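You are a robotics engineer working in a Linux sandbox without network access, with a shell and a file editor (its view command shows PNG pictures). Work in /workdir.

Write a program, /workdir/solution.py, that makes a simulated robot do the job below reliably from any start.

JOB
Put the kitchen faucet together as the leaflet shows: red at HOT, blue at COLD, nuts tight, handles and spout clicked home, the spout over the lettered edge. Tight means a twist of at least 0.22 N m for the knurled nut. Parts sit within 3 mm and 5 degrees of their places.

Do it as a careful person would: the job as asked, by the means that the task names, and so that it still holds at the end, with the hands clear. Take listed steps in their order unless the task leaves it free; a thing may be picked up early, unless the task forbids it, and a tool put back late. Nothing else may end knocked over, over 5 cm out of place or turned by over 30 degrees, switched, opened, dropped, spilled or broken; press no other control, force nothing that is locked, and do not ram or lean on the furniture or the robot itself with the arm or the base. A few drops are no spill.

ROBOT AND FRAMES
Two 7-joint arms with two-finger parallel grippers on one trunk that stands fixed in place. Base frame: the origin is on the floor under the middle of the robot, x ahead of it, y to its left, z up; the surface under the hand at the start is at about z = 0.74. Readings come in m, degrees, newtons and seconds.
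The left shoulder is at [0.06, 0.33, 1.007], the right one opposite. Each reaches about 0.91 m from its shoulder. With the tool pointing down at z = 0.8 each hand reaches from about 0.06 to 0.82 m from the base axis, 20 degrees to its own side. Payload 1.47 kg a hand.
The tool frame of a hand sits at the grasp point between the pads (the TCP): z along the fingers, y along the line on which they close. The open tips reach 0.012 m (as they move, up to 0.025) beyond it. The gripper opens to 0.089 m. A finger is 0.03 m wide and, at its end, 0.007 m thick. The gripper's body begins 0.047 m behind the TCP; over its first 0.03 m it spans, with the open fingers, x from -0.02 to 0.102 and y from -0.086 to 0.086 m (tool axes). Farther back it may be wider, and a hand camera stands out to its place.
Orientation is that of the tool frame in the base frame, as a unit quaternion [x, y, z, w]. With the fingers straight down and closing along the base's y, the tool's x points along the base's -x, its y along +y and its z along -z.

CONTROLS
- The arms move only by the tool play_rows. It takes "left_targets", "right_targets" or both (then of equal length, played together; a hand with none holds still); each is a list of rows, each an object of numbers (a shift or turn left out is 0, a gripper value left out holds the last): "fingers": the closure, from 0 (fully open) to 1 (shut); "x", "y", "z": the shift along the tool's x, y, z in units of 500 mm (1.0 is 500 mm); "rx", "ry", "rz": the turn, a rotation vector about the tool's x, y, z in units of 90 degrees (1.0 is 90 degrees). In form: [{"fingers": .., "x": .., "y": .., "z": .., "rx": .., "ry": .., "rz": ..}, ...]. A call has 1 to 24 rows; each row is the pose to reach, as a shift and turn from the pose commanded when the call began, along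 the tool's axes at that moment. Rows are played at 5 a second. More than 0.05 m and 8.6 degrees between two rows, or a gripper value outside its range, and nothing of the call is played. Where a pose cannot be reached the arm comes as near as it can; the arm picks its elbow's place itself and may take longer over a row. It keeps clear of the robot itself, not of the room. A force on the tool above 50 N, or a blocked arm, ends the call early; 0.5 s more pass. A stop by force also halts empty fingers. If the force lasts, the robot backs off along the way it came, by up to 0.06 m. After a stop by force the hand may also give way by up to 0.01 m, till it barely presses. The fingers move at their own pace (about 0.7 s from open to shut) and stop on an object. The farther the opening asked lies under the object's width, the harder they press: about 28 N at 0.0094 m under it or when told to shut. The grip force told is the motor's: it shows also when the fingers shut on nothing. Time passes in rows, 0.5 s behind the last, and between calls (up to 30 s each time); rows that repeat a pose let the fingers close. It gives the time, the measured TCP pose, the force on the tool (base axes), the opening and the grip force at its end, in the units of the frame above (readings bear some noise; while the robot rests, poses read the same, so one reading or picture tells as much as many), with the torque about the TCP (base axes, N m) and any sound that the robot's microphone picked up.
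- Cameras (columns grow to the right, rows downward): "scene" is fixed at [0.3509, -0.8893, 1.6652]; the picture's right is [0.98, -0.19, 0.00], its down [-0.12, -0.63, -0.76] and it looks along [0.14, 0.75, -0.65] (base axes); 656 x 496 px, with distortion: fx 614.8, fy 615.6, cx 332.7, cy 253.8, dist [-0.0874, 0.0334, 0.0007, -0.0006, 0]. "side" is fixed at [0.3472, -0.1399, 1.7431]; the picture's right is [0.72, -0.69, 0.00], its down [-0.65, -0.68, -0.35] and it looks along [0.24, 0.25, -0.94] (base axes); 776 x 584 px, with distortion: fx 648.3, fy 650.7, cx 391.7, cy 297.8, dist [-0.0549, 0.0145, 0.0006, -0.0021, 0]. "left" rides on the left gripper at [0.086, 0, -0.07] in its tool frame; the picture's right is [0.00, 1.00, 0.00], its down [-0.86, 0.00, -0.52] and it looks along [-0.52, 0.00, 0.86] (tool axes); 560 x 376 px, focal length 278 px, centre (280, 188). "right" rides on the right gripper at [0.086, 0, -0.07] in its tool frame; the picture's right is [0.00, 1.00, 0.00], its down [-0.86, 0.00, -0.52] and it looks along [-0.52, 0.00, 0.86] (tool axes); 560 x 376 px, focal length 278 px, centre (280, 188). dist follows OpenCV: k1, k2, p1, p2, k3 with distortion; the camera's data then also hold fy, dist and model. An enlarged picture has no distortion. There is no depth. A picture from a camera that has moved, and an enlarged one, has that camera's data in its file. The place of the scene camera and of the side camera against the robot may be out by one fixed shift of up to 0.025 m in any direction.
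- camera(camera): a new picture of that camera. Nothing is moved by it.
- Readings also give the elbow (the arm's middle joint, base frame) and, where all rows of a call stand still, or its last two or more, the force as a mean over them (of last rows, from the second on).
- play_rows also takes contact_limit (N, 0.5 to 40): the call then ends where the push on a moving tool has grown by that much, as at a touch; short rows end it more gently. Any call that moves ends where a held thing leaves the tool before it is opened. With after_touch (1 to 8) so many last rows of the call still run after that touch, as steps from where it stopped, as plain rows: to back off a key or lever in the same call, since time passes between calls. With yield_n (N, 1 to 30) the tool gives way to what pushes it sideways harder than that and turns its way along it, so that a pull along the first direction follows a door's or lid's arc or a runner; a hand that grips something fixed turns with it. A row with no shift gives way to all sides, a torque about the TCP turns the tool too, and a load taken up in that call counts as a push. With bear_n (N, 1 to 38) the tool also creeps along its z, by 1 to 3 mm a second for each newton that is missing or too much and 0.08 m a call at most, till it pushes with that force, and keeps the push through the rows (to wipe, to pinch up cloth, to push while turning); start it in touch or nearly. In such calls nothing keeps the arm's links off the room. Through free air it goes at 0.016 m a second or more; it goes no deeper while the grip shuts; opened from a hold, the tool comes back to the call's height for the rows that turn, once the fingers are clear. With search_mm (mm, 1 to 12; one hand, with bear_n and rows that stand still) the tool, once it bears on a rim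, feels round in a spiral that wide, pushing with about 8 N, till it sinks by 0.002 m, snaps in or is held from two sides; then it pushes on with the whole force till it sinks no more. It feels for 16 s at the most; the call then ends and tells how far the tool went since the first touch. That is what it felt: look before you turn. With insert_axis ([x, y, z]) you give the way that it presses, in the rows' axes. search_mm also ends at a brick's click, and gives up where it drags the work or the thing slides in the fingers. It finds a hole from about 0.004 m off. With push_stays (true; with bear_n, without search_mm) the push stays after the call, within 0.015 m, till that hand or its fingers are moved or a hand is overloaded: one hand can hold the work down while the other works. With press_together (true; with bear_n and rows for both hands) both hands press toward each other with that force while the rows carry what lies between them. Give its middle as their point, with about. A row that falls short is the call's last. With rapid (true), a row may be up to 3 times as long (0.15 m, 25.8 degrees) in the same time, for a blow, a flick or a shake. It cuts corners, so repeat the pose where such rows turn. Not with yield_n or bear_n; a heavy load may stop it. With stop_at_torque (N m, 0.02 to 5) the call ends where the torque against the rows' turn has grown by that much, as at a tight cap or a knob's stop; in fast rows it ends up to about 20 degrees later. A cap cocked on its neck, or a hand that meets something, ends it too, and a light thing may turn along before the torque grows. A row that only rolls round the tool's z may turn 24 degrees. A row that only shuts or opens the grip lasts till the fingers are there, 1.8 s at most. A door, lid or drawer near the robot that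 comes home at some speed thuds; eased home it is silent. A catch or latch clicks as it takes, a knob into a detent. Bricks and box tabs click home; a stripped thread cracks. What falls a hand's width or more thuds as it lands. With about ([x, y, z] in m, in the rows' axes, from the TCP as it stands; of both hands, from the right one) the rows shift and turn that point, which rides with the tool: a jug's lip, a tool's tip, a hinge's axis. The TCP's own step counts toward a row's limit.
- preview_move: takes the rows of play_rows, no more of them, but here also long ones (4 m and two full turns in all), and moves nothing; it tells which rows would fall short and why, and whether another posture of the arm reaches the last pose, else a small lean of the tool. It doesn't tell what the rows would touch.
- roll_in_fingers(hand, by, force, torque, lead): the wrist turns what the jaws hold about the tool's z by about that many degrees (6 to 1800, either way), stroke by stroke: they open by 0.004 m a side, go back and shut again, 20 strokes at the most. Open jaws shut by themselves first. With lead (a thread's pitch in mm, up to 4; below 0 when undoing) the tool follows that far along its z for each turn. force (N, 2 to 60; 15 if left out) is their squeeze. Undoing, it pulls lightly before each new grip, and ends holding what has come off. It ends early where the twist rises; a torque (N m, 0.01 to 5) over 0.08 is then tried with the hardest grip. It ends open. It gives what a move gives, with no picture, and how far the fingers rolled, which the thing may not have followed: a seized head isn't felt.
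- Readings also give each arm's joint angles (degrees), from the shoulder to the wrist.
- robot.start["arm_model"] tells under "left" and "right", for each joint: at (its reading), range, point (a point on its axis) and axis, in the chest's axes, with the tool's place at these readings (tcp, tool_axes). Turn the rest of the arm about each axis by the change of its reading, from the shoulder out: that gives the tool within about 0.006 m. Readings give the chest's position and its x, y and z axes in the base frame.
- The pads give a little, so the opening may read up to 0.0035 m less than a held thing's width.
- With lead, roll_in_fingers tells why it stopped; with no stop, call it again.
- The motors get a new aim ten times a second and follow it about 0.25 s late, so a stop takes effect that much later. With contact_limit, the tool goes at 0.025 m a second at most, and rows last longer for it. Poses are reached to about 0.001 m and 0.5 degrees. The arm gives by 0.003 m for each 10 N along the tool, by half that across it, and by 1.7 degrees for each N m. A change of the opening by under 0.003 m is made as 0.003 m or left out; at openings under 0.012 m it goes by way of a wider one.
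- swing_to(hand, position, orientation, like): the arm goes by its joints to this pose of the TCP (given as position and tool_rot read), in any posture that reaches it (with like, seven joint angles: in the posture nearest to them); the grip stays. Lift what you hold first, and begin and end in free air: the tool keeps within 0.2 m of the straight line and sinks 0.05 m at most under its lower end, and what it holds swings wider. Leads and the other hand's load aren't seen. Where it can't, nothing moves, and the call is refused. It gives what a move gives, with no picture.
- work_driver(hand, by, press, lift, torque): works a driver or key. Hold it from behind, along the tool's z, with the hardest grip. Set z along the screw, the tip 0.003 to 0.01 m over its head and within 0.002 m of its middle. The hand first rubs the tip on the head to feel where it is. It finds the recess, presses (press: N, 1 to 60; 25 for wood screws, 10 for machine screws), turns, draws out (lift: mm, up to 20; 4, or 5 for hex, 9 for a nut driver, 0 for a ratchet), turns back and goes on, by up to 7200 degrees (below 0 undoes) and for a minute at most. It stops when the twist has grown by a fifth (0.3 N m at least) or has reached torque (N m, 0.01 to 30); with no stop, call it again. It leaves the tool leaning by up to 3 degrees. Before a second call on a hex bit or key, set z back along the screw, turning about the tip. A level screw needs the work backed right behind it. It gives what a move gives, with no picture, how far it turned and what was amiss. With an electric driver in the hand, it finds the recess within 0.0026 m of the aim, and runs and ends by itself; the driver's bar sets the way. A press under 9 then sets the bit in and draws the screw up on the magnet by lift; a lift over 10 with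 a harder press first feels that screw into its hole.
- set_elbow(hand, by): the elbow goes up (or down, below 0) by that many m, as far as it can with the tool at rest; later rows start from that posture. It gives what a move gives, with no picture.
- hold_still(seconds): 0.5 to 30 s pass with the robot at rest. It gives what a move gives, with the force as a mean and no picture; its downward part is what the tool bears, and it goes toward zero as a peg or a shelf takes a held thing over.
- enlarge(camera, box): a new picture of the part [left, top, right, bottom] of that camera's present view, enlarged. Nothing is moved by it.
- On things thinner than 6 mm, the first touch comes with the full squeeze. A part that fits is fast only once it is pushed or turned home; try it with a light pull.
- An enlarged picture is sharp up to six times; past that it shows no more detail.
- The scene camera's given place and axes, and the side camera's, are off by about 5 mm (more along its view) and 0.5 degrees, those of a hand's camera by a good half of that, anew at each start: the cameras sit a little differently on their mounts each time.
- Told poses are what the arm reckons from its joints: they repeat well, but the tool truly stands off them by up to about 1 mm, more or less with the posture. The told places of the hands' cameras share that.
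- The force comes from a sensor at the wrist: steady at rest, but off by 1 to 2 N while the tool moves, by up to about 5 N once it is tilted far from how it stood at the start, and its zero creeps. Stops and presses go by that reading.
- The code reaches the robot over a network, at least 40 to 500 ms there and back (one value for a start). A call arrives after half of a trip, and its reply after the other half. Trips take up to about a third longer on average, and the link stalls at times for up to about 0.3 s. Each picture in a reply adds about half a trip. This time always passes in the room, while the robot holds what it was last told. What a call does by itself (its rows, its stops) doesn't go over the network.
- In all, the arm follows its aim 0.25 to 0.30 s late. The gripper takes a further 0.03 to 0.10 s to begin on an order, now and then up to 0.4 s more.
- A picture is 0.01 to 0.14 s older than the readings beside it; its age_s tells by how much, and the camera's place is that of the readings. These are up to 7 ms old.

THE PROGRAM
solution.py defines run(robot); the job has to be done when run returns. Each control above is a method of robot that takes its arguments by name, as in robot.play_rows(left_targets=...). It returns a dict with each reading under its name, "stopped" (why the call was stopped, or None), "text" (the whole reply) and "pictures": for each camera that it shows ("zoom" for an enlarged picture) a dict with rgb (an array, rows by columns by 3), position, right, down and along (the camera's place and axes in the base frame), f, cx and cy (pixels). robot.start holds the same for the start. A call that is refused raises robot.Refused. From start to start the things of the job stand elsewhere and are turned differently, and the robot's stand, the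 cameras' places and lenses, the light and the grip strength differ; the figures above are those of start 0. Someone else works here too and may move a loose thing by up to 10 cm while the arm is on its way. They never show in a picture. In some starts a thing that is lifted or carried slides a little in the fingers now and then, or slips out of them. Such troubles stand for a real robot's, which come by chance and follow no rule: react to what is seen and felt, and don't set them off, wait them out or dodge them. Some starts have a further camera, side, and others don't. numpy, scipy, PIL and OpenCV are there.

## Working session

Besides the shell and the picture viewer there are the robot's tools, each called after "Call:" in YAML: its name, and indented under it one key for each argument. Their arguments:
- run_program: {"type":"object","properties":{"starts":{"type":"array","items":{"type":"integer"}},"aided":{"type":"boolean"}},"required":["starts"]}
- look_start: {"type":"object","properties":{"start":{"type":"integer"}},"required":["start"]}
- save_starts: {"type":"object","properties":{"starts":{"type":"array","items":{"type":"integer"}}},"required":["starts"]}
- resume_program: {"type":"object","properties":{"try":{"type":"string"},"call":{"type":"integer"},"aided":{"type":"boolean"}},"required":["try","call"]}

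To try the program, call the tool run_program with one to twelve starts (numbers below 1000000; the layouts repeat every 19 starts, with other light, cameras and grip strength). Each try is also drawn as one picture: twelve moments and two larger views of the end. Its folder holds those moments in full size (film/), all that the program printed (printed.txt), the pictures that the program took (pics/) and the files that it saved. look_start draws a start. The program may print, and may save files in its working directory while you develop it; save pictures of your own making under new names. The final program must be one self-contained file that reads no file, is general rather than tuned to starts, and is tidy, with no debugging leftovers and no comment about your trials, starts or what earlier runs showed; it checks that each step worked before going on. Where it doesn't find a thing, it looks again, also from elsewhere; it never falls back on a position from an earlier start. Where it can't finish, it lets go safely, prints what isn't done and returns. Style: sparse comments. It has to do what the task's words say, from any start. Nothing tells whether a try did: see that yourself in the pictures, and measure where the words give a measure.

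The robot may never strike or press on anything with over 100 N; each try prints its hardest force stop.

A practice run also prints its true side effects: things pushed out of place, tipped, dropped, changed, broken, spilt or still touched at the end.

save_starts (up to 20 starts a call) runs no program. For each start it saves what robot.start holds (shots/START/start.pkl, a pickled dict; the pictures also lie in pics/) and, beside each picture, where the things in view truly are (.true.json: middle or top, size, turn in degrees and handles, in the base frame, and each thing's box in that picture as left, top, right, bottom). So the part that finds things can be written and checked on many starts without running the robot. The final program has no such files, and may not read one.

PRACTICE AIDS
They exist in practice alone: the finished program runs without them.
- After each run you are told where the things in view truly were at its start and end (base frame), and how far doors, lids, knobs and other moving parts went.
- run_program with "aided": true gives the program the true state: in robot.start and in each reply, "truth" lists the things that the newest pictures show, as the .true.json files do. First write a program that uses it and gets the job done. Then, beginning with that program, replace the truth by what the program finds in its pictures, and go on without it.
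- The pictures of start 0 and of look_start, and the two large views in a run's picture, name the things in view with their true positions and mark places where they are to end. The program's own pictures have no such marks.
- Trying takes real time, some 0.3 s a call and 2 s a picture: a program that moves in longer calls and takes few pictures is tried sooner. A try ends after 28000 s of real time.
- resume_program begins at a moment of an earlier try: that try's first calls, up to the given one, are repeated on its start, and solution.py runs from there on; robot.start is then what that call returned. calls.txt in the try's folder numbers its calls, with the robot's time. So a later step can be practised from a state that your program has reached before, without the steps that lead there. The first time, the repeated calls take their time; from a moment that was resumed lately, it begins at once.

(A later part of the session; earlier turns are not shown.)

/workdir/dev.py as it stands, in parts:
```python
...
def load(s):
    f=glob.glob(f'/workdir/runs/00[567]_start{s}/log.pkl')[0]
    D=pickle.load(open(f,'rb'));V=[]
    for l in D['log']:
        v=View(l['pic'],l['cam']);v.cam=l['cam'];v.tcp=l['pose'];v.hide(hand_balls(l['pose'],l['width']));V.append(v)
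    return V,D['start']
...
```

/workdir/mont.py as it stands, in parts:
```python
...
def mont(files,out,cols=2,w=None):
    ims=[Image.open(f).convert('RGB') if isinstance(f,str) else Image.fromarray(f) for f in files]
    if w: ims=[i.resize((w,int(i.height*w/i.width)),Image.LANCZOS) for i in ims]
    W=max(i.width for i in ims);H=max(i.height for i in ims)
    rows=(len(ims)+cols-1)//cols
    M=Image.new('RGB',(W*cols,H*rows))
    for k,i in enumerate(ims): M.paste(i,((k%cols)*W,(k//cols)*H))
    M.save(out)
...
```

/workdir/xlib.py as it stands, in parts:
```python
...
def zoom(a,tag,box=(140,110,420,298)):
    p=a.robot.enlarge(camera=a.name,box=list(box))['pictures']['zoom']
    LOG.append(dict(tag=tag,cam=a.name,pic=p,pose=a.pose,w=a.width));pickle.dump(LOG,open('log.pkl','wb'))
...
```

```bash
cd /workdir; cat src/h_job.py; 
```

```text
# ---------------------------------------------------------------- the job

PUSH, TWIST, STROKE = 43.0, 0.4, 150


class Job(Bench):
    """Takes the parts to their seats one by one, and looks and feels whether each step worked."""

    def __init__(self, robot):
        super().__init__(robot)
        self.spout = self.parts[-1]
        self.grasp = self.origin = None

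    # ---- what is where

    def seat(self, part):
        return self.body @ part.seat

    def faucet(self):
        """The body with what has been put on it, as a landmark."""
        pieces = [Placed(part.shape, inverse(self.body) @ part.pose) for part in self.parts if part.done]
        return Shape([Placed(BODY, np.eye(4)), *pieces]), self.body

    def height(self, part):
        return part.pose[2, 3] - self.seat(part)[2, 3]

    def on_axis(self, part):
        """Whether the part stands on or in its post, however it is turned."""
        return (np.linalg.norm((part.pose - self.seat(part))[:2, 3]) < 0.003
                and angle_between(part.pose[:3, 2], EZ) < 4.5 and abs(self.height(part)) < part.tight + 0.004)

    def misturn(self, part, pose):
        """By how much the part in this pose has yet to be turned about its post."""
        return turn_of(part.nearest_turn(self.seat(part), pose) @ inverse(pose))[2]

    def stowed(self, part):
        return part is self.spout and part.pose[2, 2] > 0.99 and gap(part.pose, self.holder)[0] < 0.006

    def in_holder(self, yaw, sag=2.3):
        """The spout in its holder, where its weight tips it as far as the hole allows."""
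        plug = frame(0.013 * EZ)
        return frame(self.holder[:3, 3], turn(EZ * yaw)) @ plug @ spun(-EY * sag) @ inverse(plug)

    def lose(self, part, why):
        part.lost = True
        raise Trouble(f"the {part.name} {why}")

    # ---- looking

    def plugged(self, part):
        return part is self.spout and (self.stowed(part) or self.on_axis(part))

    def glance(self, arm, part):
        """Corrects the part's pose from one close picture; True if it was much as thought."""
        views, others = [self.look_at(arm, part.middle, part.size + 0.01)], self.solids(part)
        if self.plugged(part):
            near = fit(SPOUT, part.pose, views, (0.15, 0.15, 0, 0.2, 0.2, 1), FINE, others, part.pose)
            far = fit_plugged(part.pose, views, others)
        else:
            near = fit(part.shape, part.pose, views, (1, 1, 0, 0, 0, 1), FINE, others)
            far = fit(part.shape, part.pose, views, LYING, (4, 3, *FINE), others)
        pose, support = far if far[1] > near[1] + 0.04 else near
        if part.turns is ROUND:
            pose = part.nearest_turn(pose, part.pose)
        note("confirm", part, pose, support, views)
        if support < SURE + (-0.03 if part is self.spout else 0.05):
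            self.lose(part, "is not where it was")
        (distance, angle), part.pose = gap(pose, part.pose), pose
        return distance < 0.007 and angle < 6

    def confirm(self, arm, part):
        if not self.glance(arm, part):
            self.lose(part, "has shifted")

    def watch(self, arm, part, landmark, stay=False):
        """Pictures of a part by the hand at work and, from the side, by the other one."""
        observer, radius, tall = self.other(arm), part.size + 0.02, part is self.spout
        points = carry(part.pose, [(0, 0, 0.01), (-2 * BEND * MM, 0, 0.11), on_bend(90) * MM]
                       if tall else [part.shape.middle / 2])
        views = []
        if tall and not arm.load:
            self.take_vantage(arm, points, radius, [observer.eye], part, 55)
        for each in (arm, observer) if stay else (arm,):
            view = self.look_at(each, points.mean(0), radius)
            if each is arm or view.shows(carry(part.pose, part.shape.skin)).mean() > 0.3:
                views.append(view)
        for each in (observer,) if arm.load else (observer, arm):
            while len(views) < 2 + tall and self.take_vantage(
                    each, points, radius, [view.eye for view in views], part, 55):
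                views.append(self.look_at(each, points.mean(0), radius))
        return [self.register(view, landmark) for view in views] if landmark else views

    def measure_hold(self, arm, landmark, stay):
        """Finds how the load truly sits in the hand, as seen from the landmark."""
        part = arm.load
        views = self.watch(arm, part, landmark, stay)
        pose, support = fit_held(part, arm.pose, views, self.solids(part))
        note("hold", part, pose, support, views)
        if support < SURE:
            raise Trouble(f"the {part.name} cannot be made out in the hand")
        part.pose = part.nearest_turn(pose, part.pose) if part.turns is ROUND else pose
        arm.held = inverse(arm.pose) @ part.pose

    def review(self, arm, part, landmark, stay=False):
        """Finds how a part stands after the hand has left it."""
        views, others = self.watch(arm, part, landmark, stay), self.solids(part)
        if self.plugged(part):
            start = self.in_holder(heading(part.pose[:, 0])) if self.stowed(part) else part.pose
            pose, support = fit_plugged(start, views, others)
        elif part is self.spout:
            pose, support = fit_spout(part.pose, views, others)
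        else:
            starts = [shifted(part.pose, rise * EZ) for rise in np.arange(0, part.tight + MM, 0.006)]
            pose, support = fit_placed(part, starts, views, others, 0.07 * (part.pose[2, 2] > 0.99))
        note("review", part, pose, support, views)
        if support < SURE:
            self.lose(part, "is not where it was put")
        part.pose = on_table(part, pose)

    # ---- taking and leaving

    def withdraw(self, arm, by=0.04):
        arm.move(backed(arm.pose, by), touch=15)

    def let_go(self, arm, by=0.04):
        arm.load = None
        arm.grip(self.grasp.opening)
        self.withdraw(arm, by)

    def take_hold(self, part, grasp):
        arm, self.grasp = grasp.arm, grasp
        note("take", part.name, arm.name, grasp.opening, grasp.way_out, angle_between((part.pose @ grasp.pinch)[:3, 2], -EZ), angle_between((grasp.goal @ grasp.pinch)[:3, 2], -EZ), grasp.goal[:3, 3])
        self.park(self.other(arm))
        self.travel(arm, backed(part.pose @ grasp.pinch, APPROACH), grasp.opening)
        self.confirm(arm, part)
        hand = part.pose @ grasp.pinch
        part.failed.append(grasp.pinch)
        if arm.move(backed(hand, APPROACH - 0.005), touch=8) or arm.reach(hand, touch=6):
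            if gap(arm.pose, hand)[0] > 0.004:
                self.withdraw(arm, APPROACH)
                self.lose(part, "could not be reached")
            arm.move(backed(arm.pose, MM))
        arm.grip(0)
        note("gripped", arm.width, grasp.width, arm.read("grip_force"), arm.read("force"))
        if not -0.006 < arm.width - grasp.width < 0.004:
            self.let_go(arm, APPROACH)
            self.lose(part, "was missed")
        part.failed.pop()
        arm.load, arm.held, arm.gripped, self.origin = part, inverse(arm.pose) @ part.pose, arm.width, part.pose

    def lift(self, arm):
        part, shift, snaps = arm.load, self.grasp.way_out, arm.snaps
        if self.stowed(part) or self.on_axis(part):
            if self.stowed(part):
                arm.move(self.in_holder(heading(part.pose[:, 0]), 0) @ inverse(arm.held), touch=12)
            caught = arm.push(-0.03, PUSH if part.fast else 25, arm.read("mean force")) < 0.02
            part.fast = part.fast and arm.snaps == snaps
            caught = caught or part.fast
        else:
            caught = shift.any() and arm.move(shifted(arm.pose, shift), touch=15)
        if caught or arm.move(shifted(arm.pose, (self.origin[2, 3] + 0.04 - part.pose[2, 3]) * EZ), touch=20):
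            part.failed.append(self.grasp.pinch)
            arm.move(self.origin @ inverse(arm.held), touch=8)
            self.let_go(arm, APPROACH)
            self.lose(part, "is caught on something")
        part.fast = False

    def put_back(self, arm):
        """Lays the load down where it came from or, failing that, below where it is."""
        part, shift = arm.load, self.grasp.way_out
        part.failed.append(self.grasp.pinch)
        if not arm.move(shifted(arm.pose, 0.02 * EZ), touch=15):
            hand = self.origin @ inverse(arm.held)
            try:
                self.park(self.other(arm))
                self.travel(arm, shifted(hand, shift + 0.045 * EZ))
                if not arm.move(shifted(hand, shift), touch=4):
                    arm.move(hand, touch=6)
            except Trouble:
                if arm.load:
                    arm.move(shifted(arm.pose, (TABLE - arm.pose[2, 3]) * EZ), touch=4)
        self.let_go(arm, APPROACH)
        part.lost = True

    def recover(self):
        """Gets both hands empty and clear of everything."""
        for arm in self.arms:
            try:
                arm.settle()
                if arm.load:
                    self.put_back(arm)
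            except Trouble as trouble:
                print(trouble)
                return self.recover()
            if arm.read("grip_force") > 5 and arm.width > 0.003:
                arm.grip(min(arm.width + 0.015, OPEN))
            for _ in range(6):
                balls = hand_balls(arm.pose, arm.width)
                if room(balls, self.obstacles()) < 0.01:
                    way = unit(EZ - arm.pose[:3, 2]) if room(balls, self.solids()) < 0.01 else EZ
                    arm.move(arm.within_reach(shifted(arm.pose, 0.04 * way)), touch=12)
        return None

    # ---- putting on

    def lower(self, arm, hand, zero):
        """Lowers the load as far as it goes freely, feeling for the hole if it lands on a rim."""
        def left():
            return arm.pose[2, 3] - hand[2, 3] - arm.load.tight

        arm.move(shifted(hand, (arm.load.tight - 0.002) * EZ), touch=4)
        note("lowered", left() / MM, arm.read("mean force") - zero)
        if left() > 0.004:
            down = arm.aim[:3, :3].T @ -EZ
            arm.play([arm.aim] * 3, bear_n=8, search_mm=4, insert_axis=down.tolist())
            note("searched", left() / MM, (arm.pose - hand)[:3, 3] / MM, arm.read("mean force") - zero)
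            if left() > 0.004:
                arm.push(left(), 12, zero)
        return left() < 0.004

    def insert(self, arm, goal, landmark):
        """Brings the load from above its goal into it; returns the force's zero."""
        part = arm.load
        for attempt in range(4):
            self.measure_hold(arm, landmark, attempt > 0)
            hand = part.nearest_turn(goal, part.pose) @ inverse(arm.held)
            if attempt == 0 and gap(arm.pose, hand)[1] > 2:
                arm.reach(shifted(hand, part.lift * EZ), touch=6)
                continue
            arm.reach(shifted(hand, (part.lift - 0.004) * EZ), touch=6)
            zero = arm.read("mean force")
            if self.lower(arm, hand, zero):
                return zero
            arm.move(shifted(hand, part.lift * EZ), touch=20)
        raise Trouble(f"the {part.name} does not go in")

    def drive_home(self, arm, zero):
        """Pushes the load on. Where it slides in the fingers, they come to bear on its flange."""
        part, above = arm.load, self.height(arm.load)
        arm.push(above + 0.012, PUSH, zero, None if part.tight < 0.01 else arm.pose[2, 3] - above + 0.003)

    def transfer(self, part, grasp, landmark):
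        """Takes a part to the grasp's goal: on the faucet, in the holder or, with no landmark, on the table."""
        arm = grasp.arm
        self.take_hold(part, grasp)
        self.lift(arm)
        snaps = arm.snaps
        self.travel(arm, shifted(grasp.goal, part.lift * EZ) @ inverse(arm.held))
        if landmark:
            zero = self.insert(arm, grasp.goal, landmark)
            if landmark[0] is not HOLDER and part.tight and part.shape is not NUT:
                part.fittings += 1
                self.drive_home(arm, zero)
        else:
            self.measure_hold(arm, None, False)
            hand = grasp.goal @ inverse(arm.held)
            arm.move(shifted(hand, 0.02 * EZ), touch=6)
            arm.move(shifted(hand, -0.004 * EZ), touch=3)
        self.let_go(arm)
        part.pose, part.fast = part.nearest_turn(grasp.goal, part.pose), arm.snaps > snaps
        self.review(arm, part, landmark, stay=True)

    def drag(self, plate, arm, hook, shift):
        self.park(self.other(arm))
        self.travel(arm, shifted(plate.pose @ hook, 0.04 * EZ), 0)
        self.confirm(arm, plate)
        hand, play = plate.pose @ hook, 0.011 * unit(shift)
        note('drag', shift / MM, turn_of(hook))
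        stopped = (arm.move(shifted(hand, 0.03 * EZ), touch=6) or arm.reach(hand, touch=4)
                   or arm.move(shifted(hand, shift + play), touch=12))
        arm.move(shifted(arm.pose, -0.3 * play), touch=12)
        arm.move(shifted(arm.pose, 0.04 * EZ), touch=15)
        if stopped:
            self.lose(plate, "could not be drawn out")
        plate.pose = shifted(plate.pose, shift)
        self.glance(arm, plate)

    def advance(self, part, goals, landmark, least=0.008):
        """Takes a part to one of the goals or a stage nearer; False if there is no way."""
        grasp = plan_grasp(self, part, part.pose, goals, MARGINS[:2], grips=LOW_GRIPS if self.plugged(part) else None)
        if not grasp and part.shape is PLATE and part.pose[2, 2] > 0.999 and part.pose[2, 3] < TABLE + 0.005:
            plan = plan_drag(self, part, goals)
            if plan:
                self.drag(part, *plan)
                return True
        grasp = grasp or plan_grasp(self, part, part.pose, goals)
        if not grasp:
            grasp, landmark = plan_by_stages(self, part, goals, least), None
        if grasp:
            self.transfer(part, grasp, landmark)
        return bool(grasp)

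    # ---- making fast

    def hover(self, part, height, width, stroke=0):
        """Brings a hand straight over the part's seat, with room for a stroke about it.

        Returns the arm and the pose that has its fingertips at the height over the seat.
        """
        place = self.seat(part)[:3, 3] + (height + tip_reach(width)) * EZ
        obstacles = self.obstacles(*(other for other in self.parts if other is part or other.done))
        options = []
        for arm, yaw in product(self.arms, range(0, 360, 15)):
            hands = [frame(place, hand_axes(yaw - by)) for by in np.linspace(0, stroke, stroke // 20 + 1)]
            postures = [arm.solve(hand, 0.002) for hand in [*hands, shifted(hands[0], 0.03 * EZ)]]
            if all(joints is not None for joints in postures) and np.ptp(postures, axis=0)[6] < stroke + 20:
                clear = room(np.vstack([hand_balls(hand, width) for hand in hands]), obstacles)
                cost = np.linalg.norm(place - arm.shoulder) + abs(np.mean(postures, axis=0)[6]) / 2000
                options.append((cost - 20 * min(clear, 0.015), clear, arm, hands[0]))
        _, clear, arm, hand = min(options, key=lambda option: option[0], default=(0, 0, None, None))
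        if clear < 0.002:
            raise Trouble(f"no hand can work on the {part.name}")
        self.park(self.other(arm))
        self.travel(arm, shifted(hand, 0.03 * EZ), width)
        view = self.look_at(arm, part.middle, part.size + 0.02)
        eye = view.eye
        return arm, shifted(hand, (eye - self.register(view, self.faucet()).eye) * (1, 1, 0))

    def tighten(self, nut):
        arm, hand = self.hover(nut, 0.003 + max(self.height(nut), 0), 0.062, STROKE + 10)
        if arm.move(shifted(hand, 0.025 * EZ), touch=6) or arm.reach(hand, touch=6):
            self.withdraw(arm)
            self.lose(nut, "could not be reached")
        for _ in range(14):
            reply = arm.call("roll_in_fingers", hand=arm.name, by=STROKE, force=25, torque=TWIST, lead=2)
            arm.settle()
            note("rolled", reply["fingers rolled"], reply["strokes"], reply["stopped"], (arm.pose - hand)[:3, 3] / MM, turn_of(arm.pose @ inverse(hand)), arm.width, reply["clock"])
            if reply["stopped"]:
                nut.fast = "torque asked for" in reply["stopped"]
                break
            hand = frame([*hand[:2, 3], max(arm.pose[2, 3], hand[2, 3] - MM)], hand[:3, :3])
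            arm.follow(straight(arm.aim, hand, 0.02)[::-4][::-1])
        arm.grip(0.062)
        self.withdraw(arm)
        nut.pose = self.seat(nut)
        self.review(arm, nut, self.faucet())

    def press_home(self, part):
        """Presses on the top of a part with the shut fingers."""
        above = self.height(part)
        arm, hand = self.hover(part, part.shape.high[2] + above, 0)
        arm.reach(shifted(hand, 0.005 * EZ), touch=6)
        snaps = arm.snaps
        arm.push(above + 0.009, PUSH, arm.read("mean force"))
        self.withdraw(arm)
        part.pose, part.fast = part.nearest_turn(self.seat(part), part.pose), arm.snaps > snaps
        self.review(arm, part, self.faucet())

    def press_spout(self, spout):
        grasp = plan_grasp(self, spout, spout.pose, [self.seat(spout)], grips=LOW_GRIPS)
        if not grasp:
            raise Trouble("no hand can work on the spout")
        arm, snaps = grasp.arm, grasp.arm.snaps
        self.take_hold(spout, grasp)
        self.drive_home(arm, arm.read("mean force"))
        self.let_go(arm)
        spout.pose, spout.fast = self.seat(spout), arm.snaps > snaps
        self.review(arm, spout, self.faucet())

    # ---- the order of work

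    def step(self, part):
        """One step toward having the part home; True once it is."""
        askew = abs(self.misturn(part, part.pose)) > (3 if part is self.spout and part.fittings < 3 else 4.5)
        if askew or not self.on_axis(part):
            lying = part is self.spout and not self.plugged(part)
            if not (lying and self.advance(part, holder_goals(self), (HOLDER, self.holder))
                    or self.advance(part, turned(self.seat(part), part.turns), self.faucet())):
                self.lose(part, "cannot be gripped as it lies")
        elif self.height(part) < 0.002 and (part.fast or not 0 < part.tight < 0.01):
            part.done = True
            if part.turns is ROUND:
                part.pose = part.nearest_turn(self.seat(part), part.pose)
        elif part.shape is NUT:
            self.tighten(part)
        elif part is self.spout:
            self.press_spout(part)
        else:
            self.press_home(part)
        return part.done

    def stow(self, spout):
        """One step toward standing the spout in its holder; True once that is done or has to wait."""
        return self.stowed(spout) or not self.advance(spout, holder_goals(self), (HOLDER, self.holder), 0.02)

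    def persist(self, step, tries, part=None):
        """Repeats a step until it has worked, clearing up after each mishap."""
        for _ in range(tries):
            try:
                for each in self.parts if part else ():
                    if each.lost and (each is part or each.pose is not None):
                        self.find(each)
                if step(part) if part else step():
                    return True
            except Trouble as trouble:
                print(trouble)
                note("TROUBLE", trouble)
                self.recover()
        return False

    def work(self):
        if not self.persist(self.survey, 4):
            raise Hopeless("the table could not be surveyed")
        self.persist(self.stow, 8, self.spout)
        for part in self.parts:
            self.persist(lambda part: True, 3, part)
        for part in self.parts:
            if not self.persist(self.step, 16, part):
                raise Hopeless(f"the {part.name} would not go on")
            note("DONE", part.name, self.readings["clock"])

    def leave(self):
        """Gets the hands empty and well away."""
        self.recover()
        for arm in self.arms:
            self.persist(lambda: self.park(arm) or True, 3)


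def run(robot):
    job = Job(robot)
    try:
        job.work()
    except Hopeless as hopeless:
        print(hopeless)
    job.leave()
    undone = [part.name for part in job.parts if not part.done]
    print("not done: " + ", ".join(undone) if undone else "the faucet is together")
```

```bash
cd /workdir; for s in 0 40 41 48 50 51; do echo "=== $s"; cat runs/030_start$s/printed.txt | tail -12; grep -n "preview\|short\|no vantage\|TROUBLE\|vantage\|pop\|snap" runs/030_start$s/notes.txt | cut -c1-260; done
```

```text
=== 0
the faucet is together
222:    [left play_rows t=1206 p=[650.  131.9 898. ]]  | snap
248:    [right play_rows t=1294 p=[648.7 -71.5 873.4]]  | snap
310:    [right play_rows t=1531 p=[648.4  20.  870.6]]  | snap
330:    [left play_rows t=1635 p=[647.   34.4 892.7]]  | pop
361:    [left play_rows t=1727 p=[644.4  40.  873.9]]  | snap
=== 40
the spout could not be reached
the faucet is together
198:   no vantage right 10 0
211:    [left play_rows t=1087 p=[699.7 130.9 877.7]]  | snap
224:   no vantage left 14 0
227:   no vantage left 14 0
241:    [right play_rows t=1196 p=[697.6 -74.4 868.5]]  | snap
254:   no vantage right 21 0
301:    [right play_rows t=1418 p=[695.7  20.4 870.5]]  | snap
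314:   TROUBLE the spout could not be reached
316:   no vantage left 0 0
331:    [right play_rows t=1557 p=[697.9  24.6 894.7]]  | pop
355:    [right play_rows t=1613 p=[694.6  21.4 874.3]]  | snap
=== 41
the hot handle is not where it was
the faucet is together
20:   no vantage left 7 0
26:   vantage no clear way for the right hand
27:   vantage no clear way for the right hand
28:   vantage no clear way for the right hand
29:   vantage no clear way for the right hand
30:   no vantage right 117 4
31:   no vantage left 12 0
32:   vantage no clear way for the right hand
33:   vantage no clear way for the right hand
34:   vantage no clear way for the right hand
35:   vantage no clear way for the right hand
36:   no vantage right 115 4
196:   TROUBLE the hot handle is not where it was
225:    [right play_rows t=1003 p=[650.9 -20.  877.4]]  | snap
248:    [right play_rows t=1068 p=[ 648.5 -220.7  876.9]]  | snap
305:    [right play_rows t=1270 p=[ 648.7 -110.   877.1]]  | snap
325:    [right play_rows t=1350 p=[ 647.7 -113.3  886.1]]  | pop
350:    [right play_rows t=1428 p=[ 645.1 -111.1  870.4]]  | snap
=== 48
the faucet is together
186:   no vantage right 4 0
196:    [left play_rows t=1120 p=[698.6 182.5 873.7]]  | snap
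209:   no vantage left 14 0
224:    [right play_rows t=1224 p=[699.1 -22.7 877.3]]  | snap
287:    [right play_rows t=1464 p=[696.2  71.6 870.2]]  | snap
306:    [left play_rows t=1554 p=[697.5  83.6 893.3]]  | pop
331:    [left play_rows t=1624 p=[694.9  88.2 875.1]]  | snap
=== 50
the faucet is together
200:    [right play_rows t=1150 p=[648.9 -17.8 877.2]]  | snap
212:   no vantage left 2 0
223:    [right play_rows t=1217 p=[ 648.8 -223.1  873.8]]  | snap
285:    [right play_rows t=1490 p=[ 648.9 -110.1  870.1]]  | snap
304:    [right play_rows t=1563 p=[ 647.7 -126.6  889.2]]  | pop
328:    [right play_rows t=1630 p=[ 644.9 -129.   873.9]]  | snap
=== 51
the deck plate slipped out of the fingers
the faucet is together
20:   no vantage left 14 0
39:   TROUBLE the deck plate slipped out of the fingers
209:    [left play_rows t=1038 p=[698.8 131.  875.4]]  | snap
235:    [right play_rows t=1121 p=[698.5 -71.4 876.2]]  | snap
293:    [right play_rows t=1331 p=[666.8  27.8 991.6]]  | snap
313:    [left play_rows t=1425 p=[697.9  35.2 890.5]]  | pop
336:    [left play_rows t=1479 p=[695.4  39.  872.9]]  | snap
```

```bash
cd /workdir; sed -n 300,360p runs/030_start40/notes.txt | grep -v "register\|  push\|rolled" | cut -c1-250; echo; sed -n 1,60p runs/030_start41/notes.txt | grep -v "register\|  push\|rolled" | cut -c1-250
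```

```text
    [right play_rows t=1418 p=[695.7  20.4 870.5]]  | snap
   travel right 5 [ 38.7  35.9 -23.   47.3  18.3  92.3 142.6] [ 27.35  34.58   0.    47.56   4.32  91.11 147.67] 0.824 1442.600
   travel left 5 [  1.2  22.6  34.5  46.  -11.2 107.  163.8] [ 21.12  19.68   0.    47.19   3.36 105.78 157.26] 0.506 1464.400
  review#38 spout s=0.22 d=[ 0.13 -4.71  0.05] r=[-0.09 -0.14  6.21] yaw 6.2 tilt 0.2 | true-fit [0.5  0.4  0.63] yaw -84.0 tilt 0
   take spout left 0.040 [0. 0. 0.] 30.098 30.000 [0.7  0.03 0.8 ]
   travel right 2 [ -6.9 -42.4 -16.2 137.6 -11.1  83.5 -78. ] [-30.22 -39.95   0.   137.54  -0.    82.41 -90.24] 0.539 1479.300
   travel left 5 [  8.8  37.4   8.   77.6  28.2  56.9 -83.1] [ 14.33  37.25   0.    77.17  33.29  58.7  -85.45] 0.392 1500.300
  confirm#39 spout s=0.38 d=[ 0.08 -0.25  0.01] r=[0.07 0.02 0.12] yaw 6.3 tilt 0.1 | true-fit [0.42 0.64 0.62] yaw -84.0 tilt 0
    [left play_rows t=1505 p=[697.9  39.1 874.5]] stopped in row 6 (left hand): touch | 
   TROUBLE the spout could not be reached
   travel left 2 [ 10.9  35.7   8.2  45.9  16.6  91.8 -71.2] [ 14.89  35.61   0.    45.63  21.25  92.63 -72.96] 0.420 1523.100
   no vantage left 0 0
  search#40 spout s=0.00 d=[0. 0. 0.] r=[0. 0. 0.] yaw 6.3 tilt 0.1 | true-fit [0.42 0.64 0.62] yaw -84.0 tilt 0
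  in place#41 spout s=0.32 d=[ 0.02 -0.05 -0.07] r=[ 0.05  0.12 -0.15] yaw 6.1 tilt 0.0 | true-fit [0.4  0.7  0.69] yaw -84.0 tilt 0
  found#41 spout s=0.00 d=[0. 0. 0.] r=[0. 0. 0.] yaw 6.1 tilt 0.0 | true-fit [0.4  0.7  0.69] yaw -84.0 tilt 0
   take spout right 0.040 [0. 0. 0.] 30.041 30.000 [0.7  0.03 0.8 ]
   travel left 2 [-13.  -41.2 -12.  137.5  -8.   82.8 -80.9] [-30.32 -39.98   0.   137.57   0.01  82.41 -90.3 ] 0.806 1532.900
   travel right 2 [ 18.7  33.3   5.1  86.2  27.5  41.4 -61.6] [ 22.73  33.24   0.    86.01  30.8   42.25 -63.12] 0.225 1541.000
  confirm#41 spout s=0.33 d=[ 0.01  0.02 -0.  ] r=[ 0.03  0.   -0.17] yaw 6.0 tilt 0.1 | true-fit [0.39 0.67 0.7 ] yaw -84.0 tilt 0
    [right play_rows t=1546 p=[696.7  20.5 872.9]] stopped in row 7 (right hand): touch | 
   gripped 0.018 0.018 28.1 [-3.1 -1.  -0.4]
    [right play_rows t=1557 p=[697.9  24.6 894.7]]  | pop
   travel right 2 [ 23.6  37.4   2.9  82.9  24.7  36.7 -51.1] [ 25.73  37.45   0.    82.82  27.87  37.23 -53.29] 0.290 1569.900
   travel left 2 [  31.3  -12.5    1.4  120.6  -13.8   41.2 -154.2] [  32.9   -12.67    0.    120.62  -14.71   41.28 -153.66] 0.622 1577.600
   travel left 2 [  6.8  24.3 -13.9  78.4  50.5  86.7  76.7] [-3.33 23.48  0.   79.1  45.29 83.44 78.75] 0.600 1594.100
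  hold#42 spout s=0.35 d=[ 0.2   0.04 -0.53] r=[-1.01  0.29  0.55] yaw 0.1 tilt 1.4 | true-fit [0.31 0.21 0.9 ] yaw -90.0 tilt 1
    [right play_rows t=1603 p=[694.4  22.  875.6]] stopped in row 5 (right hand): touch | 
   lowered 0.402 [ 0.28 -0.22  0.25]
    [right play_rows t=1613 p=[694.6  21.4 874.3]]  | snap
   travel right 5 [ 24.5  34.4   5.6  48.1   1.4  90.7 148.8] [ 27.35  34.58   0.    47.56   4.32  91.11 147.67] 1.335 1635.900
   travel left 2 [ 33.5  20.5 -20.4  47.1  11.5 106.3 153.6] [ 21.12  19.68   0.    47.19   3.36 105.78 157.26] 0.302 1642.100

   travel left 2 [   9.2   25.8   20.6   79.1   -8.    79.6 -159.5] [  24.59   24.59    0.     79.09    0.8    79.22 -164.97] 0.710 18.500
   travel left 2 [  32.3   43.9   25.4   48.4  -13.7   97.6 -152. ] [  44.1    42.32    0.     48.16    2.87   96.99 -158.94] 1.008 24.100
   travel left 2 [ 19.4  38.   13.2  59.6   4.   81.8 -82.9] [ 27.01  37.1    0.    59.92  12.07  82.15 -86.83] 0.923 30.300
   travel left 2 [ 23.8  25.5   0.6  87.6   9.   46.3 -23.1] [ 24.27  25.36   0.    87.86   9.18  46.11 -23.03] 0.195 35.000
   travel left 2 [ 38.7  23.5 -19.5  95.2  -6.7  50.3  50.2] [ 22.3   22.36   0.    95.13 -16.94  51.36  56.75] 0.077 39.500
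   travel left 2 [ 43.   15.6 -25.   95.2   6.9  70.4 108.9] [ 21.17  14.62   0.    94.75  -0.    70.63 113.7 ] 0.521 45.000
   travel left 2 [ -8.9 -41.7 -14.8 137.3  -9.9  83.6 -78.7] [-30.31 -39.99   0.   137.58  -0.01  82.41 -90.29] 0.332 56.300
   travel right 2 [  -7.    12.9    2.7   95.6    0.3   74.7 -164.9] [  -4.68   12.6     0.     95.97    0.8    74.33 -165.32] 1.531 61.400
   travel right 2 [   5.4    5.5   14.5  102.4    1.3   79.4 -159.6] [  19.24    5.73    0.    101.95    2.75   79.86 -160.83] 0.764 65.300
   travel right 2 [  0.6  11.5   4.3  97.7  11.8  70.7 -90.7] [  4.54  11.25   0.    97.83  12.71  70.74 -91.23] 0.745 70.300
   travel right 2 [  6.2  11.   -1.8 108.3  11.2  40.4 -25.5] [  4.63  10.99   0.   108.1   10.32  40.35 -24.71] 1.348 74.800
   travel right 2 [ 17.   19.7 -18.  100.3  -9.5  48.8  52.8] [  1.21  18.9    0.   100.1  -17.34  49.95  57.5 ] 0.701 79.300
   travel right 2 [ 16.   17.2 -25.8  93.1   7.9  71.7 108. ] [ -5.97  15.59   0.    93.42  -0.    70.98 113.62] 0.297 84.900
   take spout right 0.040 [0. 0. 0.] 26.779 45.000 [ 0.7  -0.34  0.74]
   travel right 3 [ 23.4  29.8 -16.3 102.6 -24.9  35.9  60.5] [  9.37  29.3    0.   101.19 -35.97  39.69  67.26] 0.607 123.000
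  confirm#0 spout s=0.33 d=[-0.56  0.84  0.  ] r=[ 0.   -0.   -0.15] yaw 46.4 tilt 71.1 | true-fit [ 0.39 -1.81 -0.68] yaw -89.0 tilt 72
   gripped 0.018 0.018 27.8 [ 0.3 -2.2  0. ]
   travel right 4 [ 16.2  47.2  -2.9  69.2 -41.8  80.2 -62.3] [ 14.51  47.19   0.    69.12 -43.78  81.04 -61.42] 0.390 145.600
   travel left 2 [  8.   16.   32.4  76.3   4.2  59.1 155.9] [ 33.99  14.07   0.    76.12  15.92  60.5  149.77] 1.526 156.400
   no vantage left 7 0
  hold#1 spout s=0.41 d=[ 0.38  0.61 -1.4 ] r=[0.66 0.35 0.64] yaw 150.7 tilt 0.9 | true-fit [-0.09 -0.16  0.07] yaw 61.0 tilt 1
    [right play_rows t=162 p=[ 699.7 -330.5  848. ]] stopped in row 5 (right hand): touch | 
   lowered -0.685 [-0.02 -0.29  2.55]
   vantage no clear way for the right hand
   vantage no clear way for the right hand
   vantage no clear way for the right hand
   vantage no clear way for the right hand
   no vantage right 117 4
   no vantage left 12 0
   vantage no clear way for the right hand
   vantage no clear way for the right hand
   vantage no clear way for the right hand
   vantage no clear way for the right hand
   no vantage right 115 4
  review#2 spout s=0.31 d=[ 2.47 -2.93 -1.62] r=[ 1.32  2.04 -1.2 ] yaw 148.8 tilt 2.4 | true-fit [ 0.16 -0.67  0.3 ] yaw 59.0 tilt 3
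   travel left 2 [ -6.2 -42.1 -16.7 137.2 -11.2  83.7 -77.9] [-30.31 -39.99   0.   137.58  -0.01  82.41 -90.29] 1.100 198.600
   travel right 3 [ 33.6  38.7   8.5  90.4 -36.8  74.7 -42.4] [ 40.09  38.13   0.    90.98 -31.86  72.37 -45.57] 0.633 208.200
  confirm#3 deck plate s=0.48 d=[-0.51  2.31  0.  ] r=[0.   0.   0.16] yaw 11.5 tilt 0.0 | true-fit [ 0.92 -1.88  0.  ] yaw -79.0 tilt 0
   drag [-19.32   5.18   0.  ] [107.28 107.28 -33.83]
  confirm#4 deck plate s=0.52 d=[ 0.96 -4.78  0.  ] r=[0.   0.   0.13] yaw 11.6 tilt 0.0 | true-fit [ 0.28 -2.27  0.  ] yaw -78.0 tilt 0
   take deck plate right 0.066 [0. 0. 0.] 0.000 0.000 [ 0.65 -0.12  0.79]
   travel right 3 [ 11.8  22.9  19.  112.2 -10.   46.5 -65. ] [ 29.36  21.78   0.   112.36  -0.    45.86 -72.29] 0.894 227.200
  confirm#5 deck plate s=0.49 d=[ 0.42 -1.71  0.  ] r=[ 0.    0.   -0.03] yaw 11.6 tilt 0.0 | true-fit [-0.13 -0.56  0.  ] yaw -78.0 tilt 0
   gripped 0.054 0.054 27.6 [-0.4 -0.3  0.4]
   travel right 4 [  9.   36.5  14.3  83.5 -10.   61.  -64.7] [ 19.75  35.71   0.    83.58  -0.42  60.7  -70.07] 0.627 242.500
   travel left 2 [  6.6   3.   33.4 130.6  53.1   3.3 121.7] [ 39.82   2.57   0.   130.12  56.3    4.38 120.13] 0.412 253.600
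  hold#6 deck plate s=0.36 d=[-0.04 -0.69  0.21] r=[0. 0. 0.] yaw 0.1 tilt 0.3 | true-fit [ 0.61 -0.05 -0.21] yaw -90.0 tilt 0
    [right play_rows t=259 p=[ 649.8 -119.   815.6]] stopped in row 7 (right hand): touch | 
   lowered 0.215 [ 0.01 -0.58  0.09]
  review#7 deck plate s=0.22 d=[ 0.36 -0.13 -0.18] r=[0.   0.   0.31] yaw 0.3 tilt 0.0 | true-fit [-0.11  0.32  0.18] yaw -90.0 tilt 0
   DONE deck plate 264.300
   take hot cartridge right 0.032 [0. 0. 0.] 8.000 8.000 [ 0.65 -0.02  0.8 ]
```

```bash
cd /workdir; grep -l "slipped\|turned in the" runs/*/printed.txt; for f in $(grep -l "slipped" runs/*/notes.txt); do echo == $f; grep -v "register\|  push\|rolled" $f | grep -B5 -A6 "TROUBLE.*slipped" | cut -c1-220; done 2>/dev/null | head -90
```

```text
runs/025_start28/printed.txt
runs/026_start39/printed.txt
runs/026_start46/printed.txt
runs/030_start51/printed.txt
== runs/025_start28/notes.txt
   take deck plate right 0.066 [0. 0. 0.] 0.000 0.000 [ 0.65 -0.12  0.79]
   travel right 31 [ 18.5  19.1   8.  116.5  -3.8  44.8 -63.3] [ 26.14  18.91   0.   116.68  -0.01  44.41 -66.25] 0.866
  confirm#6 deck plate s=0.50 d=[-0.54  2.41  0.  ] r=[ 0.    0.   -0.36] yaw 2.0 tilt 0.0 | true-fit [ 0.68 -0.4   0.  ] yaw -88.0 tilt 0
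   gripped 0.054 0.054 28.3 [ 0.1  0.4 -0.1]
    [right play_rows t=253 p=[ 522.7 -100.1  805.2]] stopped in row 6 (right hand): the held thing left the tool | 
   TROUBLE the deck plate slipped out of the fingers
   travel right 8 [ 25.5  21.3  13.3  65.3  -7.   95.9 -52.7] [ 34.94  20.52   0.    65.99  -2.47  95.2  -55.28] 0.555
   travel right 32 [  7.9  -3.  -10.1 102.2  14.5  81.4  85.4] [ -2.58  -2.89   0.   102.07  15.14  81.81  85.09] 0.478
   travel right 46 [  38.8  -15.4  -10.1  109.3   -3.3   82.9 -165.7] [  27.    -15.21    0.    109.53   -0.63   82.75 -167.97] 0.852
   travel right 36 [ 29.5  33.5 -23.7  47.9  14.3 103.2  27.5] [ 17.43  32.34   0.    47.66   1.64 102.54  32.73] 0.645
  search#7 deck plate s=0.00 d=[0. 0. 0.] r=[0. 0. 0.] yaw 2.2 tilt 0.2 | true-fit [  2.52   0.45 -40.16] yaw -87.0 tilt 0
  in place#8 deck plate s=0.36 d=[  2.1   -0.49 -40.87] r=[0.35 1.66 0.93] yaw 3.1 tilt 1.7 | true-fit [0.41 0.93 0.71] yaw -87.0 tilt 0
== runs/026_start39/notes.txt
   take spout right 0.026 [-0.01 -0.    0.  ] 12.081 12.203 [ 0.41 -0.15  0.76]
   travel right 27 [ -3.4  61.3   5.7  47.2   4.8  64.3 -39.4] [ -0.92  61.1    0.    47.36  10.47  64.33 -41.5 ] 1.202
  confirm#0 spout s=0.24 d=[ 1.11 -0.34  0.  ] r=[0.   0.   0.03] yaw 87.0 tilt 94.4 | true-fit [-0.29 -0.39  0.36] yaw 169.0 tilt 94
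   gripped 0.020 0.019 28.0 [-1.2 -0.2  1.2]
    [right play_rows t=128 p=[ 675.  -302.7  865.5]] stopped in row 13 (right hand): the held thing left the tool | 
   TROUBLE the spout slipped out of the fingers
   travel right 19 [  5.6  29.6 -12.9  53.1   9.4  98.7  70.8] [-1.8  29.72  0.   52.24  2.9  98.9  73.61] 0.926
   travel right 31 [ 22.   27.3  16.   62.3 -21.4  96.4 -69.9] [ 32.29  26.89   0.    62.1  -14.38  95.38 -73.53] 0.543
   travel right 17 [  -3.9   -2.7   14.9   96.6   -0.1   83.4 -168.6] [  11.43   -2.82    0.     96.92   -0.6    82.96 -168.52] 0.280
   travel right 25 [  3.4  20.5   7.1  66.4   3.   86.  -35.4] [  8.57  20.22   0.    66.61   5.34  85.93 -36.49] 0.966
  search#1 spout s=0.00 d=[0. 0. 0.] r=[0. 0. 0.] yaw 71.6 tilt 94.3 | true-fit [ 29.73 -14.22 -89.15] yaw 48.0 tilt 82
  in place#2 spout s=0.03 d=[ -4.18   3.82 -11.49] r=[-1.28  9.34  4.26] yaw 76.2 tilt 102.9 | true-fit [ 33.91 -18.04 -77.66] yaw 48.0 tilt 82
== runs/026_start46/notes.txt
   take deck plate right 0.076 [0. 0. 0.] 0.000 0.000 [ 0.65 -0.07  0.79]
   travel right 35 [ 70.9  33.5 -41.4 104.3  27.1  52.5 -74.3] [ 34.99  26.41   0.   105.14   0.    48.44 -56.68] 0.656
  confirm#6 deck plate s=0.49 d=[0.41 3.74 0.  ] r=[ 0.    0.   -0.06] yaw 1.6 tilt 0.0 | true-fit [-0.12 -0.23  0.  ] yaw -88.0 tilt 0
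   gripped 0.054 0.054 27.9 [-0.9 -0.1 -0.2]
    [right play_rows t=238 p=[520.   -5.4 805.4]] stopped in row 6 (right hand): the held thing left the tool | 
   TROUBLE the deck plate slipped out of the fingers
   travel right 10 [ 69.   28.1 -37.4  60.1  13.9  97.1 -83.2] [ 45.84  24.33   0.    60.55  -2.9   95.93 -74.46] 0.622
   travel right 31 [ 47.4  37.8 -64.7  62.4  46.3 106.4  55.9] [11.06 24.68  0.   65.32 14.22 94.81 71.64] 0.748
   travel right 20 [ 111.3   43.5 -113.6   97.    42.4   98.5  134.2] [ 31.89  -5.49   0.    99.81   0.69  82.76 166.8 ] 0.367
   travel right 48 [ 82.2  31.5 -71.7  71.   27.   88.5  17.4] [35.12 16.54  0.   71.84 -5.19 84.26 35.29] 0.810
  search#7 deck plate s=0.00 d=[0. 0. 0.] r=[0. 0. 0.] yaw 1.6 tilt 0.1 | true-fit [  1.85   1.59 -40.61] yaw -87.0 tilt 0
  in place#8 deck plate s=0.33 d=[  1.29   1.02 -41.15] r=[0.08 0.08 1.57] yaw 3.2 tilt 0.0 | true-fit [0.56 0.58 0.54] yaw -87.0 tilt 0
== runs/030_start51/notes.txt
   travel right 2 [ -7.5 -42.  -15.7 137.3 -10.7  83.7 -77.9] [-30.22 -39.97   0.   137.57  -0.    82.39 -90.24] 0.656 234.300
   travel left 2 [ 17.2  38.4  20.9  88.4 -15.2  56.2 -50.8] [ 33.5   36.31   0.    89.1    0.    54.59 -59.98] 0.322 257.700
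  confirm#3 deck plate s=0.44 d=[ 0.05 -0.04  0.  ] r=[ 0.    0.   -0.01] yaw 176.5 tilt 0.0 | true-fit [-0.24 -0.78  0.  ] yaw -94.0 tilt 0
   gripped 0.054 0.054 28.0 [ 0.  -0.7  0.4]
    [left play_rows t=273 p=[575.7 -10.6 843.6]] stopped in row 5 (left hand): the held thing left the tool | 
   TROUBLE the deck plate slipped out of the fingers
   travel left 2 [ -2.6 -43.2 -19.2 137.3 -12.8  84.2 -75.3] [-30.3  -40.01   0.   137.59   0.    82.42 -90.28] 0.500 298.800
   travel right 2 [ -5.3   9.5  35.9  84.2  -4.1  85.5 150.2] [ 26.55   8.01   0.    83.96   1.65  85.53 146.44] 1.245 310.000
   travel right 2 [ 35.1  32.9  34.1  57.6 -32.2  98.7 -73.4] [ 54.68  29.37   0.    58.73 -14.83  94.32 -81.15] 0.931 330.400
   travel right 2 [ 31.7  31.6   0.7  49.6   1.7  89.8 -12.5] [ 32.18  31.82   0.    49.25   1.99  90.15 -12.68] 0.421 339.500
   travel right 2 [  22.6    9.5   18.9   82.6   -5.1   85.9 -138.7] [  39.12    9.23    0.     82.36   -1.9    86.09 -140.81] 0.283 348.100
  search#4 deck plate s=0.00 d=[0. 0. 0.] r=[0. 0. 0.] yaw 176.4 tilt 0.1 | true-fit [ -2.43   0.39 -78.31] yaw -94.0 tilt 0
```

```bash
cd /workdir; ls shots/0 shots/0/pics; python -c "
import json,glob
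f=sorted(glob.glob('shots/0/**/*scene*.true.json',recursive=True))[0]
d=json.load(open(f))
for t in (d if isinstance(d,list) else d['things']): print({k:v for k,v in t.items() if k!='box'})
"; nproc; free -g
```

```text
shots/0:
pics
start.pkl

shots/0/pics:
000_left.json
000_left.png
000_left.true.json
000_right.json
000_right.png
000_right.true.json
000_scene.json
000_scene.png
000_scene.true.json
000_side.json
000_side.png
000_side.true.json
{'name': 'deck plate', 'centre': [0.537, 0.049, 0.748], 'size': [0.26, 0.054, 0.016], 'yaw': -94.0, 'tilt': 0, 'foot_top_z': [0.74, 0.756]}
{'name': 'hot cartridge', 'centre': [0.535, 0.218, 0.768], 'size': [0.028, 0.028, 0.056], 'yaw': -162.0, 'tilt': 0, 'foot_top_z': [0.74, 0.796]}
{'name': 'cold cartridge', 'centre': [0.782, 0.248, 0.768], 'size': [0.028, 0.028, 0.056], 'yaw': -164.0, 'tilt': 0, 'foot_top_z': [0.74, 0.796]}
{'name': 'spout collar', 'centre': [0.415, 0.086, 0.752], 'size': [0.041, 0.041, 0.024], 'yaw': 124.0, 'tilt': 0, 'foot_top_z': [0.74, 0.763]}
{'name': 'knurled nut', 'centre': [0.481, 0.282, 0.75], 'size': [0.042, 0.042, 0.02], 'yaw': -178.0, 'tilt': 0, 'foot_top_z': [0.74, 0.76]}
{'name': 'red capped handle', 'centre': [0.448, -0.128, 0.757], 'size': [0.056, 0.056, 0.034], 'yaw': -95.0, 'tilt': 0, 'foot_top_z': [0.74, 0.774]}
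{'name': 'knurled nut', 'centre': [0.439, 0.205, 0.75], 'size': [0.042, 0.042, 0.02], 'yaw': -66.0, 'tilt': 0, 'foot_top_z': [0.74, 0.76]}
{'name': 'blue capped handle', 'centre': [0.506, -0.202, 0.757], 'size': [0.056, 0.056, 0.034], 'yaw': 180.0, 'tilt': 0, 'foot_top_z': [0.74, 0.774]}
{'name': 'faucet spout', 'centre': [0.579, -0.085, 0.779], 'size': [0.039, 0.13, 0.195], 'yaw': 58.0, 'tilt': 88, 'foot_top_z': [0.733, 0.825]}
2
               total        used        free      shared  buff/cache   available
Mem:               3           0           3           0           0           3
Swap:              0           0           0
```

```bash
cd /workdir; ls v | head -80; ls runs | head -30
```

```text
a.png
b.png
c.png
m.png
notes.txt
world0.pkl
world1.pkl
world10.pkl
world11.pkl
world12.pkl
world13.pkl
world14.pkl
world15.pkl
world16.pkl
world17.pkl
world18.pkl
world2.pkl
world3.pkl
world4.pkl
world5.pkl
world6.pkl
world7.pkl
world8.pkl
world9.pkl
002_start0
003_start0
004_start0
005_start0
005_start1
005_start2
006_start10
006_start3
006_start4
006_start5
006_start6
006_start7
006_start8
006_start9
007_start11
007_start12
007_start13
007_start14
007_start15
007_start16
007_start17
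007_start18
008_start0
009_start0
010_start0
011_start0
012_start0
013_start0
014_start0
015_start0
```

View /workdir/runs/030_start51/film.png

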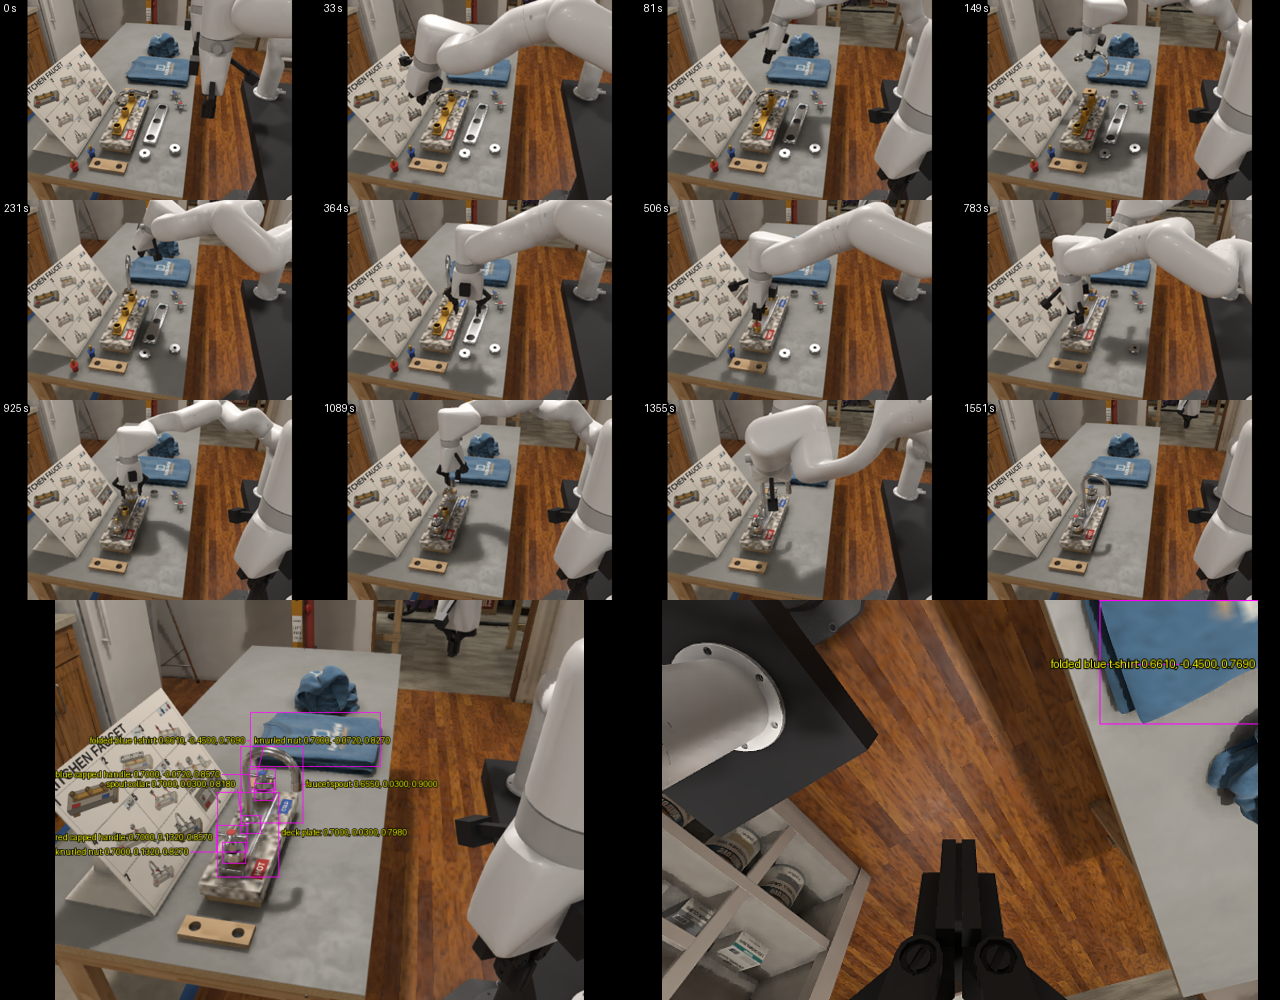

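```bash
cd /workdir; ls runs/002_start0/pics | head -40; ls runs/003_start0/pics | head -20; ls pics | head
```

```text
000_left.json
000_left.png
000_right.json
000_right.png
000_scene.json
000_scene.png
000_side.json
000_side.png
001_zoom.json
001_zoom.png
002_zoom.json
002_zoom.png
003_zoom.json
003_zoom.png
004_zoom.json
004_zoom.png
005_zoom.json
005_zoom.png
006_zoom.json
006_zoom.png
007_zoom.json
007_zoom.png
008_zoom.json
008_zoom.png
009_zoom.json
009_zoom.png
010_zoom.json
010_zoom.png
012_zoom.json
012_zoom.png
013_zoom.json
013_zoom.png
000_left.json
000_left.png
000_right.json
000_right.png
000_scene.json
000_scene.png
000_side.json
000_side.png
003_right.json
003_right.png
004_zoom.json
004_zoom.png
011_right.json
011_right.png
013_right.json
013_right.png
016_right.json
016_right.png
018_right.json
018_right.png
```

```bash
cd /workdir; cat mont.py; python -c "
from mont import mont
import glob,cv2
fs=sorted(glob.glob('runs/002_start0/pics/*zoom.png'))[:16]
print(fs)
mont([cv2.imread(f)[...,::-1] for f in fs],'v/m.png',4,400)
"
```

```text
import sys
from PIL import Image
def mont(files,out,cols=2,w=None):
    ims=[Image.open(f).convert('RGB') if isinstance(f,str) else Image.fromarray(f) for f in files]
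    if w: ims=[i.resize((w,int(i.height*w/i.width)),Image.LANCZOS) for i in ims]
    W=max(i.width for i in ims);H=max(i.height for i in ims)
    rows=(len(ims)+cols-1)//cols
    M=Image.new('RGB',(W*cols,H*rows))
    for k,i in enumerate(ims): M.paste(i,((k%cols)*W,(k//cols)*H))
    M.save(out)
if __name__=='__main__':
    mont(sys.argv[4:],sys.argv[1],int(sys.argv[2]),int(sys.argv[3]) or None)
['runs/002_start0/pics/001_zoom.png', 'runs/002_start0/pics/002_zoom.png', 'runs/002_start0/pics/003_zoom.png', 'runs/002_start0/pics/004_zoom.png', 'runs/002_start0/pics/005_zoom.png', 'runs/002_start0/pics/006_zoom.png', 'runs/002_start0/pics/007_zoom.png', 'runs/002_start0/pics/008_zoom.png', 'runs/002_start0/pics/009_zoom.png', 'runs/002_start0/pics/010_zoom.png', 'runs/002_start0/pics/012_zoom.png', 'runs/002_start0/pics/013_zoom.png']
```

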